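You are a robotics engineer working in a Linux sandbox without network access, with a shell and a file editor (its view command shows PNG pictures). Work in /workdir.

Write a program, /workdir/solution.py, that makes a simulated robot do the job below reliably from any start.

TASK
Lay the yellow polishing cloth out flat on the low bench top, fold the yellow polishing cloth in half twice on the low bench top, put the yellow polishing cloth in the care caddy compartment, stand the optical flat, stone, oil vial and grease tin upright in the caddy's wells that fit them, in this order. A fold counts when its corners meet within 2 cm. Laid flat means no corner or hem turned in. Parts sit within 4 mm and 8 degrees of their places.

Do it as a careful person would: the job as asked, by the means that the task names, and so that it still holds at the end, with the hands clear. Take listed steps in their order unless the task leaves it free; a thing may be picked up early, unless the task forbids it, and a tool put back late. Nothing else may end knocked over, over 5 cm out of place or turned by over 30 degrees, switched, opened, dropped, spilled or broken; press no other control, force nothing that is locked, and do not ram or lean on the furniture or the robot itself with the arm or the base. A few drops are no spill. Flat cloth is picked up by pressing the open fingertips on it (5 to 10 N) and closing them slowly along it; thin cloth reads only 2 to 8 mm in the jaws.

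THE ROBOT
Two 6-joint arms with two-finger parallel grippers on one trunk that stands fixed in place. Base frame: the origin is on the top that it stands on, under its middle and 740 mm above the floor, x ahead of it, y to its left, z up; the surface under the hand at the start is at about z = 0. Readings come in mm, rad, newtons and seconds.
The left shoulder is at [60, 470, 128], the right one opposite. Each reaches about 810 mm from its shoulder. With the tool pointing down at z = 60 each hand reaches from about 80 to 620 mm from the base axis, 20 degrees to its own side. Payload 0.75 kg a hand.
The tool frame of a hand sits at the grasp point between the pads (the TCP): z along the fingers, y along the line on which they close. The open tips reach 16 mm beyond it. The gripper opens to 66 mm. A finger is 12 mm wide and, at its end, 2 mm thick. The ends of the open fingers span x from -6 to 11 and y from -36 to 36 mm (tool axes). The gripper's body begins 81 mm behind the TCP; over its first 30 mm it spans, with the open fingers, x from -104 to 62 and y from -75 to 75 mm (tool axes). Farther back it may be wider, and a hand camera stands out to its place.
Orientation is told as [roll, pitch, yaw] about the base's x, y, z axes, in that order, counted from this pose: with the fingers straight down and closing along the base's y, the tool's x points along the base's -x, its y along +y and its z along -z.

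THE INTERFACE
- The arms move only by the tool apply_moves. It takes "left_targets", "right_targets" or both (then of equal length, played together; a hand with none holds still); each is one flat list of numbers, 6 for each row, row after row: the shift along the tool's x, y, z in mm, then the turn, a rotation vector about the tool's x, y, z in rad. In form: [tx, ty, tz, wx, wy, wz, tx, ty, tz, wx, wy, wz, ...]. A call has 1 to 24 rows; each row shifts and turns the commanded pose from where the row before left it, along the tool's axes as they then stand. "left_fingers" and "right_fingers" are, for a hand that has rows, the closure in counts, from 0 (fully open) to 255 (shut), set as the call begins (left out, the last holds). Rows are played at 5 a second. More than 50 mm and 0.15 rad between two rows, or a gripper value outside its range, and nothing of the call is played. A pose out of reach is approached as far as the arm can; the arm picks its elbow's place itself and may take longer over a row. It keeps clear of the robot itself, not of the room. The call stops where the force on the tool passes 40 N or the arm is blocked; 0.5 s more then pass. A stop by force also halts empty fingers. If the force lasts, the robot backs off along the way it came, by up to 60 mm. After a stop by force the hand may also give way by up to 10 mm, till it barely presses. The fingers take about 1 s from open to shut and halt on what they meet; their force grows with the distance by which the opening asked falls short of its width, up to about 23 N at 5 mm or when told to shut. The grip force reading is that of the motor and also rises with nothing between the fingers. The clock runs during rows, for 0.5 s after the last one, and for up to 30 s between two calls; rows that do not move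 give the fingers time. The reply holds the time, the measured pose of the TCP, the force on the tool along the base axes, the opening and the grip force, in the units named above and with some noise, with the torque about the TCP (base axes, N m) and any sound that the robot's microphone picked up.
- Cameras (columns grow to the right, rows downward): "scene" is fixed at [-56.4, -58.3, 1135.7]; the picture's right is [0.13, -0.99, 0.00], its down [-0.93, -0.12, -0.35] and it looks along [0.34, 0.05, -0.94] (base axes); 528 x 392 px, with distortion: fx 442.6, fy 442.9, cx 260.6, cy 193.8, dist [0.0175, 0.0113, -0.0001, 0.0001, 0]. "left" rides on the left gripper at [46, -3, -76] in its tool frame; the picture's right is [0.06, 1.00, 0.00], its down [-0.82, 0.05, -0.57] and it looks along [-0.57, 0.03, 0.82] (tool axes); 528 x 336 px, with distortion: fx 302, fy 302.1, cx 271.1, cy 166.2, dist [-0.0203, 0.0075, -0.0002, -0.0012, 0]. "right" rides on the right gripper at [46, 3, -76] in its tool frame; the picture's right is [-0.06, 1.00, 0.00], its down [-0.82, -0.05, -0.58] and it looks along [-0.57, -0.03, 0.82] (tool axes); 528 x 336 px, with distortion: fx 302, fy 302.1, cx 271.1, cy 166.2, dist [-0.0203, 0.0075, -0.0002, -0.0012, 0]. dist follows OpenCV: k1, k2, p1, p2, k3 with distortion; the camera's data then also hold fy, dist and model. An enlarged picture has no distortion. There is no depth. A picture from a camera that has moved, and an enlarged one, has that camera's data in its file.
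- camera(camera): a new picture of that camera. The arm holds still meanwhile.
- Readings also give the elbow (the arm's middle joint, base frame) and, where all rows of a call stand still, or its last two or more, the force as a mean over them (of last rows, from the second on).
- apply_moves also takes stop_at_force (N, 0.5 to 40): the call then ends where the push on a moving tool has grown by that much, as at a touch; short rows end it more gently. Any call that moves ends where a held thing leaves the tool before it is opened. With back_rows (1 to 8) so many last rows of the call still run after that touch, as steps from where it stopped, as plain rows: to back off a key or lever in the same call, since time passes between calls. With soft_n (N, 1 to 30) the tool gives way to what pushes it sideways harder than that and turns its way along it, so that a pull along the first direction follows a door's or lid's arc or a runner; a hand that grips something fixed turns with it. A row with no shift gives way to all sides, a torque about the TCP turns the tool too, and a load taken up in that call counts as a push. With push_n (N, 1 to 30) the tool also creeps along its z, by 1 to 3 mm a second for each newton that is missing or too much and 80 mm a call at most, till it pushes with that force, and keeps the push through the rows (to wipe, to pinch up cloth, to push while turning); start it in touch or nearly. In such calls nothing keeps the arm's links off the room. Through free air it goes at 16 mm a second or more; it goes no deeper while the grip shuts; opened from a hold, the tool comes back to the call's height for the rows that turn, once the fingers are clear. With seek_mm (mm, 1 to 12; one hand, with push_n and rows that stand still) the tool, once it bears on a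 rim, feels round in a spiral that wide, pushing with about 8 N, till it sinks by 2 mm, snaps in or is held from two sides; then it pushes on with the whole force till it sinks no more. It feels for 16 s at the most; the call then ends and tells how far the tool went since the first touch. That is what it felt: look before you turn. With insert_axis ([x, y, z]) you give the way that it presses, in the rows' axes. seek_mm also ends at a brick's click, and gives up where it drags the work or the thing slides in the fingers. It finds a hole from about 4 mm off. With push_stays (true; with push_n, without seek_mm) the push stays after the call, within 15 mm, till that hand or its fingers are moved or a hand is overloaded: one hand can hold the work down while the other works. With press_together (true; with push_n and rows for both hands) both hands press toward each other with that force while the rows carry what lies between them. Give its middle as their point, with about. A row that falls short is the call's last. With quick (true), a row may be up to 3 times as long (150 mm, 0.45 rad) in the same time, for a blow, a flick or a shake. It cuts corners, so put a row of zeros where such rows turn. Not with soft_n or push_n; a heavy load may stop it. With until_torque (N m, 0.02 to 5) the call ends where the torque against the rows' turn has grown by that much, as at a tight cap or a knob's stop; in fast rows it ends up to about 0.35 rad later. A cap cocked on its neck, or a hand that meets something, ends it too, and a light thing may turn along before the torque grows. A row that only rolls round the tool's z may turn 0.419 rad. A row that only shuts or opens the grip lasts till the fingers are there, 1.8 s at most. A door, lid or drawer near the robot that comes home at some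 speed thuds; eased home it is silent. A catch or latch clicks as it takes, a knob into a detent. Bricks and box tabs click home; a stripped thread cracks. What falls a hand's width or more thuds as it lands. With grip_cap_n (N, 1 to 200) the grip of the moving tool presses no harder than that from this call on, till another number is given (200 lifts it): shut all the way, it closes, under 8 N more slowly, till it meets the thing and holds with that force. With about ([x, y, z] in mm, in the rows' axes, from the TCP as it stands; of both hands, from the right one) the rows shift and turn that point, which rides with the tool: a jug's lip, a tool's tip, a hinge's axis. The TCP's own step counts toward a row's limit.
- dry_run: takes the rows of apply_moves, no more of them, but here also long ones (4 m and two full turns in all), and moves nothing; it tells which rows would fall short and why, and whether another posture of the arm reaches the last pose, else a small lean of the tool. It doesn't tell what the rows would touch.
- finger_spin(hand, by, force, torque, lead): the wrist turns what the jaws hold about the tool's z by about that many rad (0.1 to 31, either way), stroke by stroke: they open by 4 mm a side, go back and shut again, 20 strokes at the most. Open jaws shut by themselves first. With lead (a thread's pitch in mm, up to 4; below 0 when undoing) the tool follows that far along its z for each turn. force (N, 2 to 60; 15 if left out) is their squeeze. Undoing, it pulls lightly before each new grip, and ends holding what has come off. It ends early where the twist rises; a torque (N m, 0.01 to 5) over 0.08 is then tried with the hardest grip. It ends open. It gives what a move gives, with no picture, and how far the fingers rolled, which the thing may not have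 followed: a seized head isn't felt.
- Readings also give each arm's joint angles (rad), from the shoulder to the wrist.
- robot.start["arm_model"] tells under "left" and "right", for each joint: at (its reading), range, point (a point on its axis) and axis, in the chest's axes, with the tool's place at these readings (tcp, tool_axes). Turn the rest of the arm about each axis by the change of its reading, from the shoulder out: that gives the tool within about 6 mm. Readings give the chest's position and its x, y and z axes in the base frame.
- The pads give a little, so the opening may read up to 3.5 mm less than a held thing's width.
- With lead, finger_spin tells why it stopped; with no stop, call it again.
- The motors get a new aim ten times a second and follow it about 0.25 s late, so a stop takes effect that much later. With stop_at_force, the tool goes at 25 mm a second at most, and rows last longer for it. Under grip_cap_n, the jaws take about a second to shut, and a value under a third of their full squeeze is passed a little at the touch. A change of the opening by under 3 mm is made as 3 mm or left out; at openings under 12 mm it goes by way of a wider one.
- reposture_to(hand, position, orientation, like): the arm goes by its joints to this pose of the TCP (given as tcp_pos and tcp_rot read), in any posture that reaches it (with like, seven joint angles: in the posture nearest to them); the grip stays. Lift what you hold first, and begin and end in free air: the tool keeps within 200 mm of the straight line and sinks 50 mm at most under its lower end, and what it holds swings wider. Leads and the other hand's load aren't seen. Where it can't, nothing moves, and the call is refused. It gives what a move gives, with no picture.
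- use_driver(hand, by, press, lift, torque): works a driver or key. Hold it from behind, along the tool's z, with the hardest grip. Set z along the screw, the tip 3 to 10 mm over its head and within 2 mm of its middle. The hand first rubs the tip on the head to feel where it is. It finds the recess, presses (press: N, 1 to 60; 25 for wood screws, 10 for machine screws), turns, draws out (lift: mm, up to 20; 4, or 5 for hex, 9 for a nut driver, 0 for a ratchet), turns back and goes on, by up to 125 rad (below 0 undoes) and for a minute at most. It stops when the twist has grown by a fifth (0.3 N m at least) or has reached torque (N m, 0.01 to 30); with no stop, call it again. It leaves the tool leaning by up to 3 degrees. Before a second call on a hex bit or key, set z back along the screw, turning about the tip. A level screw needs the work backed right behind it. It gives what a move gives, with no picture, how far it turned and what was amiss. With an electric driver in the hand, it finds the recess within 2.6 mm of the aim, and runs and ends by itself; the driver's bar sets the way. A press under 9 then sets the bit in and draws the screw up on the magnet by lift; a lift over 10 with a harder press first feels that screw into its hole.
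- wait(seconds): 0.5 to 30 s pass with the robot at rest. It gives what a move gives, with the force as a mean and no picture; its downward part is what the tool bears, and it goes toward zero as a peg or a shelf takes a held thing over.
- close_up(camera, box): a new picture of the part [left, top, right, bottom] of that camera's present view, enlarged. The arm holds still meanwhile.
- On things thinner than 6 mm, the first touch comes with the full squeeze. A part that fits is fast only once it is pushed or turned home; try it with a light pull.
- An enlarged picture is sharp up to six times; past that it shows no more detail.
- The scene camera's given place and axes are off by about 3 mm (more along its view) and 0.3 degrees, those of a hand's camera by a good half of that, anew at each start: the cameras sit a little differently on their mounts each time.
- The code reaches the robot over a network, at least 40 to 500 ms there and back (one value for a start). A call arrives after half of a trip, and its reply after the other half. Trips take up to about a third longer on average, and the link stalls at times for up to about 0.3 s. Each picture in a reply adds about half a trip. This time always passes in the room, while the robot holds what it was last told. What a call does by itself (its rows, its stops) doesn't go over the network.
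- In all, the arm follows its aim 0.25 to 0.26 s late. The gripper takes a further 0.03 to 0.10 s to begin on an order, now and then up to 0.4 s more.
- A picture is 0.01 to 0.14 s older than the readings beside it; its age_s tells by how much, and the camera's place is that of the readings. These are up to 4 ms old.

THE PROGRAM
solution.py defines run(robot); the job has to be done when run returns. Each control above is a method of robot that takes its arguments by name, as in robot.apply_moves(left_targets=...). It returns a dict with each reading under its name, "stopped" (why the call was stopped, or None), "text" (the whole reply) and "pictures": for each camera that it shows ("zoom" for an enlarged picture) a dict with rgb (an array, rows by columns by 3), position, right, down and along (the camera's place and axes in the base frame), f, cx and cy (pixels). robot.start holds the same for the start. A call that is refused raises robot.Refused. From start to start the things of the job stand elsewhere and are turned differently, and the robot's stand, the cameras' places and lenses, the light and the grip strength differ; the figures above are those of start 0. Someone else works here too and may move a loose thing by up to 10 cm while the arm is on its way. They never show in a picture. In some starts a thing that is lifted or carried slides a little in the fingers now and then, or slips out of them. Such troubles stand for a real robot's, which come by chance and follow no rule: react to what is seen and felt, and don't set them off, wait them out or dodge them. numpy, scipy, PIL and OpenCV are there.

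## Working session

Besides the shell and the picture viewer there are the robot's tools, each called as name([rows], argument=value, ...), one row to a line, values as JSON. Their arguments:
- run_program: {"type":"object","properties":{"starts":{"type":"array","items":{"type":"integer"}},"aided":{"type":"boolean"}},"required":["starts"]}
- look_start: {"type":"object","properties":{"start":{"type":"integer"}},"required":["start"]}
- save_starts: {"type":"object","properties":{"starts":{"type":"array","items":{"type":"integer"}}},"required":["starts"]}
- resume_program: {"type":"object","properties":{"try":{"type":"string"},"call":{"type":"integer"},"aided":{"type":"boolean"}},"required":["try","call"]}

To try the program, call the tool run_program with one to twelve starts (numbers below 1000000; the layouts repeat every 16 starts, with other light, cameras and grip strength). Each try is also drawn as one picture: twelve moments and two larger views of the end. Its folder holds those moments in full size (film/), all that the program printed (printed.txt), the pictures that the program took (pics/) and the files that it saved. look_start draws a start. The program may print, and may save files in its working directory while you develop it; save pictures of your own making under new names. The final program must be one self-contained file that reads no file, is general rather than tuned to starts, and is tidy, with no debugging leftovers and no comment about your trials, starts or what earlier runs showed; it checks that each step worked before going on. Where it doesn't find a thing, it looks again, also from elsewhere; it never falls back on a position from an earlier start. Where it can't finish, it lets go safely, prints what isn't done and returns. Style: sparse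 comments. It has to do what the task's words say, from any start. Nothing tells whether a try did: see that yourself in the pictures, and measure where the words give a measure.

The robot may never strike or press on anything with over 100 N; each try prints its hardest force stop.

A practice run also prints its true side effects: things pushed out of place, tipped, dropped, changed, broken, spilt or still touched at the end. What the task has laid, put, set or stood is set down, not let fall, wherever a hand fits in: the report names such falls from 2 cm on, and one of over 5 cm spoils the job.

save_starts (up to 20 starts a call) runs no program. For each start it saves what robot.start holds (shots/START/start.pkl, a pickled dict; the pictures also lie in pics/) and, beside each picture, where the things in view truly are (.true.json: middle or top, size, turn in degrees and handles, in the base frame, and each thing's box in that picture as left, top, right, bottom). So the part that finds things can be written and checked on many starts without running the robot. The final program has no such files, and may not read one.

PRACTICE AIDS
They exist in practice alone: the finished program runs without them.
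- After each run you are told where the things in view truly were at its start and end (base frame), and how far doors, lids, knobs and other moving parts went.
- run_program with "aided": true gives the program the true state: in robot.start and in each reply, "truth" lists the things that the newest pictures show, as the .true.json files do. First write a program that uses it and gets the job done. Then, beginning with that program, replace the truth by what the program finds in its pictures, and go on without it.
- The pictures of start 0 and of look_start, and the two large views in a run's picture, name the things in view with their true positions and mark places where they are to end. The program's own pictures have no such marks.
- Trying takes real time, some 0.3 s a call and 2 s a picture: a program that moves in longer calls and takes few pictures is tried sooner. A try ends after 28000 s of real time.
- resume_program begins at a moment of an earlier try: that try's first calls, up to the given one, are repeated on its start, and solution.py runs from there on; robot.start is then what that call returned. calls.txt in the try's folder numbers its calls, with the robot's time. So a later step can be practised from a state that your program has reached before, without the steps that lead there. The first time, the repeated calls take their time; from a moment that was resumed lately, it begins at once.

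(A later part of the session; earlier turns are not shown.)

```bash
cd /workdir; wc -l src/*.py exp/dbg.py exp/e52.py; cat src/00_base.py src/10_rig.py
```

```text
   285 src/00_base.py
   307 src/10_rig.py
   281 src/20_see.py
   220 src/25_parts.py
   230 src/30_job.py
   503 src/40_cloth.py
   314 src/50_parts.py
    15 src/60_run.py
   139 exp/dbg.py
    82 exp/e52.py
  2376 total
import copy
import itertools
import math

import cv2
import numpy as np
from scipy import ndimage, optimize
from scipy.spatial.transform import Rotation

HANDS = ("left", "right")
UP = np.array([0.0, 0.0, 1.0])
DOWN_AXES = np.diag([-1.0, 1.0, -1.0])
FULL_OPEN = 66.0
FINGER_END = np.array([2.5, 0.0, 16.0])


class Failed(Exception):
    pass


def other(hand):
    return HANDS[1 - HANDS.index(hand)]


# ---------------------------------------------------------------- geometry

def vec(*a):
    return np.array(a, float)


def norm(v):
    return float(np.linalg.norm(v))


def unit(v):
    return np.asarray(v, float) / max(norm(v), 1e-9)


def at(p, z):
    return vec(p[0], p[1], z)


def heading(a):
    return vec(math.cos(a), math.sin(a), 0.0)


def bearing(v):
    return math.atan2(v[1], v[0])


def wrap(a, period=2 * math.pi):
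    return (a + period / 2) % period - period / 2


def turn(v):
    return cv2.Rodrigues(np.asarray(v, float))[0]


def turn_of(R):
    return Rotation.from_matrix(R).as_rotvec()


def pose(p, R):
    T = np.eye(4)
    T[:3, :3], T[:3, 3] = R, p
    return T


def inv(T):
    return pose(-T[:3, :3].T @ T[:3, 3], T[:3, :3].T)


def apply(T, P):
    return np.asarray(P, float) @ T[:3, :3].T + T[:3, 3]


def shifted(T, d):
    return pose(T[:3, 3] + d, T[:3, :3])


def pointing_down(yaw=0.0, lean=(0.0, 0.0)):
    """Tool axes turned by yaw, the fingers then leaning toward the level vector lean (rad)."""
    return turn([lean[1], -lean[0], 0.0]) @ turn([0.0, 0.0, yaw]) @ DOWN_AXES


def between(A, B, s):
    w = turn_of(A[:3, :3].T @ B[:3, :3])
    return pose(A[:3, 3] + s * (B[:3, 3] - A[:3, 3]), A[:3, :3] @ turn(s * w))


# ---------------------------------------------------------------- cameras

class View:
    hidden, floor = None, -np.inf

    def __init__(self, pic):
        self.rgb = np.ascontiguousarray(pic["rgb"])
        self.h, self.w = self.rgb.shape[:2]
        self.K = np.array([[pic["f"], 0, pic["cx"]], [0, pic.get("fy", pic["f"]), pic["cy"]], [0, 0, 1.0]])
        if pic.get("dist") is not None:
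            self.rgb = cv2.undistort(self.rgb, self.K, np.asarray(pic["dist"], float))
        u, _, v = np.linalg.svd(np.column_stack([pic["right"], pic["down"], pic["along"]]))
        self.T = pose(pic["position"], u @ v)

    @property
    def eye(self):
        return self.T[:3, 3]

    def scale(self, P):
        """Pixels to the millimetre at this point."""
        return self.K[0, 0] / max((P - self.eye) @ self.T[:3, 2], 30.0)

    def shows(self, uv):
        inside = ((uv > 3) & (uv < [self.w - 4, self.h - 4])).all(1)
        if self.hidden is not None:
            inside[inside] = ~self.hidden[uv[inside, 1].astype(int), uv[inside, 0].astype(int)]
        return inside

    def project(self, P):
        c = (np.asarray(P, float) - self.eye) @ self.T[:3, :3]
        return (c / np.maximum(c[..., 2:], 1e-3) @ self.K.T)[..., :2]

    def rays(self, uv):
        uv = np.asarray(uv, float)
        return np.concatenate([uv, np.ones(uv.shape[:-1] + (1,))], -1) @ np.linalg.inv(self.K).T @ self.T[:3, :3].T

    def on_level(self, uv, z=0.0):
        d = self.rays(uv)
        return self.eye + d * ((z - self.eye[2]) / np.minimum(d[..., 2:], -1e-3))

    def homography(self, z=0.0):
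        R = self.T[:3, :3].T
        return self.K @ np.column_stack([R[:, 0], R[:, 1], R @ (z * UP - self.eye)])


class Grid:
    """A top view: rows run along x, columns along y."""

    def __init__(self, lo, hi, cell=1.0):
        self.lo, self.cell = np.array(lo[:2], float), cell
        self.shape = tuple(int(n) for n in np.ceil((np.array(hi[:2]) - self.lo) / cell))
        self.A = np.array([[0, cell, self.lo[0]], [cell, 0, self.lo[1]], [0, 0, 1.0]])

    def to_world(self, cr):
        return np.asarray(cr, float)[..., ::-1] * self.cell + self.lo

    def to_cell(self, P):
        return ((np.asarray(P, float)[..., :2] - self.lo) / self.cell)[..., ::-1]

    def points(self):
        return self.to_world(np.stack(np.meshgrid(np.arange(self.shape[1]), np.arange(self.shape[0])), -1))

    def warp(self, view, image, z=0.0):
        return cv2.warpPerspective(image, view.homography(z) @ self.A, self.shape[::-1],
                                   flags=cv2.INTER_LINEAR | cv2.WARP_INVERSE_MAP)

    def sample(self, image, P, outside=0.0):
        cr = self.to_cell(P)
        return ndimage.map_coordinates(image, [cr[..., 1], cr[..., 0]], order=1, cval=outside, output=float)

    def fill(self, polygon, image=None):
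        image = np.zeros(self.shape, np.uint8) if image is None else image
        return cv2.fillPoly(image, [np.round(self.to_cell(polygon) * 8).astype(np.int32)], 1, shift=3)
< truncated lines 232-353 >
... return math.sqrt(np.trace(J @ self.doubt @ J.T))


# ---------------------------------------------------------------- motion and looking

FELL_SHORT = "fell short"


class Rig:
    def __init__(self, robot):
        self.robot = robot
        self.state = dict(robot.start)
        chest = np.array(self.state["chest position"], float)
        self.arm = {h: Arm(robot.start["arm_model"][h], chest) for h in HANDS}
        self.white, self.scene_scale = None, 1.0
        self.scene = self.picture("scene")
        self.speckles = None
        self.mount_error = {h: np.zeros(3) for h in HANDS}

    def call(self, name, **args):
        reply = getattr(self.robot, name)(**args)
        self.state.update({k: v for k, v in reply.items() if k != "pictures"})
        return reply

    def reading(self, hand):
        R = Rotation.from_euler("xyz", self.state[hand + "_tcp_rot"]).as_matrix() @ DOWN_AXES
        return pose(self.state[hand + "_tcp_pos"], R)

    def where(self, hand):
        return self.arm[hand].true(self.reading(hand))

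    def width(self, hand):
        return self.state[hand + "_grip_width"]

    def force(self, hand):
        return np.array(self.state[hand + "_wrist_force"], float)

    def picture(self, camera):
        view = View(self.call("camera", camera=camera)["pictures"][camera])
        view.white = self.white if camera == "scene" and self.white is not None else white_of(view)
        view.T[2, 3] /= self.scene_scale if camera == "scene" else 1.0
        return view

    def close_up(self, box):
        view = View(self.call("close_up", camera="scene", box=[int(round(b)) for b in box])["pictures"]["zoom"])
        view.white = self.scene.white
        view.T[2, 3] /= self.scene_scale
        return view

    def zoom(self, points):
        """A close-up of the scene camera that holds these points."""
        uv = self.scene.project(points)
        size = vec(self.scene.w, self.scene.h)
        half = size / 2 * np.clip((np.ptp(uv, axis=0) / size).max() + 0.01, 1 / 6, 1.0)
        mid = np.clip((uv.min(0) + uv.max(0)) / 2, half, size - half)
        return self.close_up([*(mid - half), *(mid + half)])

    def tiles(self, lo, hi, span=330.0):
        """Close-ups that cover this part of the bench, each about span mm wide."""
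        size = vec(self.scene.w, self.scene.h)
        uv = self.scene.project(np.dstack([Grid(lo, np.add(hi, 20), 20).points()] * 2)[..., :3] * [1, 1, 0]).reshape(-1, 2)
        uv = uv[((uv > 0) & (uv < size)).all(1)]
        mid = at(np.add(lo, hi) / 2, 0)
        box = size * np.clip(span * self.scene.K[0, 0] / norm(mid - self.scene.eye) / size[0], 1 / 6, 1.0)
        counts = np.maximum(1, np.ceil((np.ptp(uv, axis=0) - 0.1 * box) / (0.9 * box))).astype(int)
        slack = np.minimum(np.ptp(uv, axis=0) - box, 0) / 2
        starts = [np.linspace(uv[:, k].min() + slack[k], uv[:, k].max() - box[k] - slack[k], counts[k]) for k in (0, 1)]
        views = []
        for corner in ((u, v) for v in starts[1] for u in starts[0]):
            corner = np.clip(corner, 0, size - box)
            if ((uv > corner + 0.08 * box) & (uv < corner + 0.92 * box)).all(1).any():
                views.append(self.close_up([*corner, *(corner + box)]))
        return views

    def sight_fingers(self, hand):
        """Finds how the hand's camera truly sits, from where it sees the fingers' edges."""
        view = self.picture(hand)
        view.T = inv(self.reading(hand)) @ view.T
        P, D, half = [], [], self.width(hand) / 2 + 0.65
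        for s in (-1, 1):
            rim = np.array([[14.1, half + 14.1, -14], [7.8, half + 2.1, 16], [7.8, half, 16],
                            [-2.1, half, 16], [-9.6, half + 1.2, -14]]) * [1, s, 1]
            for a, b in (rim[0:2], rim[2:4], rim[3:5]):
                marks = np.linspace(0.12, 0.88, 12)
                P += [a + (b - a) * t for t in marks]
                D += [s * unit(b - a)] * len(marks)
        P, D = np.array(P), np.array(D)
        x, share = fit_edges([view], lambda x, _: (P + x, D, np.tile(np.eye(3), (len(P), 1, 1))),
                             [0, 0, 0], [2, 2, 2], (5, 3, 1.5, 1), darker=True)
        if share > 0.7:
            self.mount_error[hand] = x
        return share > 0.7

    def look(self, hand, learn=True):
        """A picture of the hand's camera, placed where it truly is."""
        view = self.picture(hand)
        T, arm = self.reading(hand), self.arm[hand]
        view.mount = shifted(inv(T) @ view.T, -self.mount_error[hand])
        view.T = view.mount
        view.hidden = fingers_in(view, self.width(hand))
        view.T = arm.true(T) @ view.mount
        view.fixed = bool(learn) and self.speckles is not None and self.locate(view, T, arm)
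        view.T = arm.true(T) @ view.mount
        return view

    def locate(self, view, T, arm):
        x = arm.sensitivity(T) @ arm.fit
        for reach in (32, 8, 3) if arm.uncertainty(T) > 2.5 else (10, 3):
            m = self.speckles.matches(view, reach)
            if len(m) >= 12 and reach > 8:
                agree = cv2.estimateAffine2D(m[:, :2].copy(), m[:, 2:].copy(), ransacReprojThreshold=2.0)[1]
                m = m[agree.ravel() > 0]
            if len(m) < 12:
                return False
            uv = view.project(np.c_[m[:, :2], np.zeros(len(m))])

            def misses(x):
                view.T = pose(T[:3, 3] + x[:3], turn(x[3:]) @ T[:3, :3]) @ view.mount
                return np.r_[((view.on_level(uv)[:, :2] - m[:, 2:]) / 0.4).ravel(), x[:3] / 15, x[3:] / 0.1]

            fit = optimize.least_squares(misses, x, loss="soft_l1", x_scale=[1, 1, 1, 0.01, 0.01, 0.01])
            x = fit.x
            misses(x)
        return len(m) >= 25 and arm.learn(T, x, 2 * np.linalg.inv(fit.jac.T @ fit.jac))

    def play(self, paths, fingers=None, **options):
        """Plays equally long lists of poses, one row each; returns why it stopped, if it did."""
        rows = {}
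        for hand, path in paths.items():
            last, rows[hand] = self.reading(hand), []
            for T in path:
                if T is not None and self.arm[hand].margin(T) < -0.15:
                    raise Failed("the %s hand cannot reach %s" % (hand, T[:3, 3].round()))
                T = last if T is None else self.arm[hand].read(T)
                D = inv(last) @ T
                rows[hand].append([*D[:3, 3], *turn_of(D[:3, :3])])
                last = T
        for i in range(0, len(next(iter(rows.values()))), 24):
            args = {h + "_targets": [round(float(x), 5) for r in rows[h][i:i + 24] for x in r] for h in rows}
            for hand, opening in (fingers or {}).items():
                args[hand + "_fingers"] = int(np.clip(round(255 * (1 - opening / FULL_OPEN)), 0, 255))
            stopped = self.call("apply_moves", **args, **options)["stopped"]
            if stopped:
                return stopped
            for hand, path in paths.items():
                T = path[min(i + 23, len(path) - 1)]
                if T is not None and not options and norm(T[:3, 3] - self.where(hand)[:3, 3]) > 35:
                    return FELL_SHORT
        return None

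    def follow(self, ways, step=40.0, twist=0.13, fingers=None, **options):
        """Moves through way points (equally many for each hand) at up to step mm a row."""
        last = {h: self.where(h) for h in ways}
        paths = {h: [] for h in ways}
        for goals in zip(*ways.values()):
            goals = dict(zip(ways, goals))
            gaps = [inv(last[h]) @ goals[h] for h in ways]
            n = max(1, *(math.ceil(max(norm(D[:3, 3]) / step, norm(turn_of(D[:3, :3])) / twist)) for D in gaps))
            for h in ways:
                paths[h] += [between(last[h], goals[h], (i + 1) / n) for i in range(n)]
            last = goals
        return self.play(paths, fingers, **options)

    def lower(self, goals, heights, up=UP, **options):
        """Comes down on the goals in stages, aiming anew each time, as the joints lag."""
        for z in heights:
            stopped = self.follow({h: [shifted(T, z * up)] for h, T in goals.items()}, 13.0, **options)
            if stopped:
                return stopped
        return None

    def grip(self, openings, rows=5, **options):
        return self.play({h: [None] * rows for h in openings}, openings, **options)

    def press(self, paths, force, fingers=None):
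        """Plays rows while the fingertips bear straight down on the bench; leaning hands take turns."""
        if all(self.where(h)[2, 2] < -0.99 for h in paths):
            return self.play(paths, fingers, push_n=force)
        for h, path in paths.items():
            self.play({h: path}, fingers and {h: fingers[h]}, push_n=force, insert_axis=(-self.where(h)[2, :3]).tolist())

    def swing(self, hand, A, B, count=12):
        """Way points from A to B that turn about the shoulder and keep the wrist within its range."""
        arm = self.arm[hand]
        c = at(arm.shoulder, 0)
        spin = lambda angle: pose(c - turn([0, 0, angle]) @ c, turn([0, 0, angle]))
        ends = []
        for T in (A, B):
            angle = bearing(T[:3, 3] - arm.hand * T[:3, 2] - c)
            roll = arm.side * arm.inverse(T)[0][5]
            ends.append((angle, roll, spin(-angle) @ T @ pose(0, turn([0, 0, -roll]))))
        (a, r, A0), (b, s, B0) = ends
        return [spin(a + (b - a) * t) @ between(A0, B0, t) @ pose(0, turn([0, 0, r + (s - r) * t]))
                for t in np.linspace(0, 1, count + 1)[1:]]

    def within_reach(self, hand, T):
        """The pose, drawn toward the shoulder if it lies too far out, and forward if too near the trunk."""
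        arm = self.arm[hand]
        forward = heading(np.sign(arm.shoulder[1]) * (math.pi / 2 - 1.29))
        T = shifted(T, forward * max(0.0, (arm.shoulder + arm.hand * T[:3, 2] - T[:3, 3]) @ forward))
        w = T[:3, 3] - arm.hand * T[:3, 2] - arm.shoulder
        most = (arm.upper + arm.fore) * math.cos(0.19)
        if norm(w) <= most:
            return T
        flat = math.hypot(w[0], w[1])
        return shifted(T, at(w, 0) * (math.sqrt(max(most ** 2 - w[2] ** 2, 1.0)) / flat - 1))

    def eased(self, hand, T):
        """The pose brought within reach, and leaning no more than the wrist allows there."""
        lean = np.cross(T[:3, 2], -UP)
        options = [self.within_reach(hand, pose(T[:3, 3], turn(s * lean) @ T[:3, :3])) for s in np.linspace(0, 1, 6)]
        return next((B for B in options if self.arm[hand].margin(B) > 0), options[0])

    def route(self, goals, height):
        """Way points up to the height, across, and down to the goals; two hands keep a gap while they turn."""
        ends = [{h: self.where(h) for h in HANDS}, {**{h: self.where(h) for h in HANDS}, **goals}]
        ways = {}
        for hand, B in goals.items():
            high = []
            for end in ends:
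                gap = at(end[hand][:3, 3] - end[other(hand)][:3, 3], 0)
                aside = unit(gap) * np.clip((300 - norm(gap)) / 2, 0, 70) * (len(goals) > 1)
                high.append(shifted(end[hand], aside + UP * max(0.0, height - end[hand][2, 3])))
            A = ends[0][hand]
            far = norm((B - A)[:2, 3]) + 300 * norm(turn_of(A[:3, :3].T @ B[:3, :3])) > 15
            way = [shifted(A, UP * (high[0] - A)[2, 3]), high[0]] + self.swing(hand, *high, count=6) if far else [A] * 8
            way.append(shifted(B, UP * (way[-1] - B)[2, 3] * far))
            ways[hand] = [self.eased(hand, T) if far else T for T in way] + [B]
        return ways

    def detour(self, hand, way):
        """Goes by the joints to the end of a way that the wrist cannot follow."""
        arm = self.arm[hand]
        try:
            self.follow({hand: way[:1]})
        except Failed:
            pass
        T = arm.read(way[-2] if arm.margin(way[-2]) > 0 else way[-1])
        try:
            return self.call("reposture_to", hand=hand, position=T[:3, 3].tolist(), like=np.insert(arm.inverse(T)[0], 2, 0).tolist(),
                             orientation=Rotation.from_matrix(T[:3, :3] @ DOWN_AXES).as_euler("xyz").tolist())["stopped"]
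        except self.robot.Refused:
            raise Failed("the %s hand finds no way to its place" % hand) from None

    def travel(self, goals, height=150.0, step=44.0, fingers=None):
        for _ in range(3):
            ways = self.route(goals, height)
            try:
                stopped = (self.follow({h: way[:-2] for h, way in ways.items()}, step, fingers=fingers)
                           or self.follow({h: way[-2:] for h, way in ways.items()}, step))
            except Failed as e:
                log("detour", e)
                stopped = any([self.detour(h, way) for h, way in ways.items()]) or self.follow(
                    {h: way[-1:] for h, way in ways.items()}, step, fingers=fingers)
            if not stopped and all(norm(B[:3, 3] - self.where(h)[:3, 3]) < 25 for h, B in goals.items()):
                return
            log("travel", stopped, {h: (B[:3, 3], self.where(h)[:3, 3]) for h, B in goals.items()})
            height += 30
        raise Failed("a hand did not get to its place")

    def park(self, *hands):
        goals = {}
        for hand in hands or HANDS:
            arm = self.arm[hand]
            out = -1.05 * arm.side
            goals[hand] = pose(at(arm.shoulder + 290 * heading(out), 250), pointing_down(out))
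        goals = {h: T for h, T in goals.items() if norm(T[:3, 3] - self.where(h)[:3, 3]) > 30}
        if goals:
            self.travel(goals, 200.0)


def fingers_in(view, opening):
    """Where the fingers hide the view of a hand's camera, which is placed in the tool's frame."""
    hidden = np.zeros((view.h, view.w), np.uint8)
    for s in (-1, 1):
        finger = [[x + np.sign(x) * 0.24 * d, s * (opening / 2 + t * (2.5 + 0.42 * d)), FINGER_END[2] - d]
                  for d in (0, 68) for x in (-2.5, 8.0) for t in (0, 1)]
        cv2.fillConvexPoly(hidden, cv2.convexHull(view.project(finger).round().astype(np.int32)), 1)
    return cv2.dilate(hidden, disc(4)) > 0


def tip_pose(tip, R):
    return pose(tip - R @ FINGER_END, R)


def tip_of(T):
    return apply(T, FINGER_END)


def leaning(yaw, lean):
    """Tool axes whose closing line stays level while the fingers lean toward the yaw."""
    return pointing_down(yaw, heading(yaw)[:2] * lean)


def stretch_to(arm, tip, R, most=575.0):
    """The pose with its fingertips at tip, leaning as far as the arm's reach demands."""
    forward = heading(np.sign(arm.shoulder[1]) * (math.pi / 2 - 1.23))
    for _ in range(70):
        T = tip_pose(tip, R)
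        w = T[:3, 3] - arm.hand * T[:3, 2] - arm.shoulder
        if w @ forward < 0:
            way = -forward
        elif norm(w) > most or (w[2] > 250 and arm.inverse(T)[0][4] > 2.0):
            way = unit(at(w, 0))
        else:
            break
        R = turn(np.cross(way, UP) * 0.025) @ R
    return T
```

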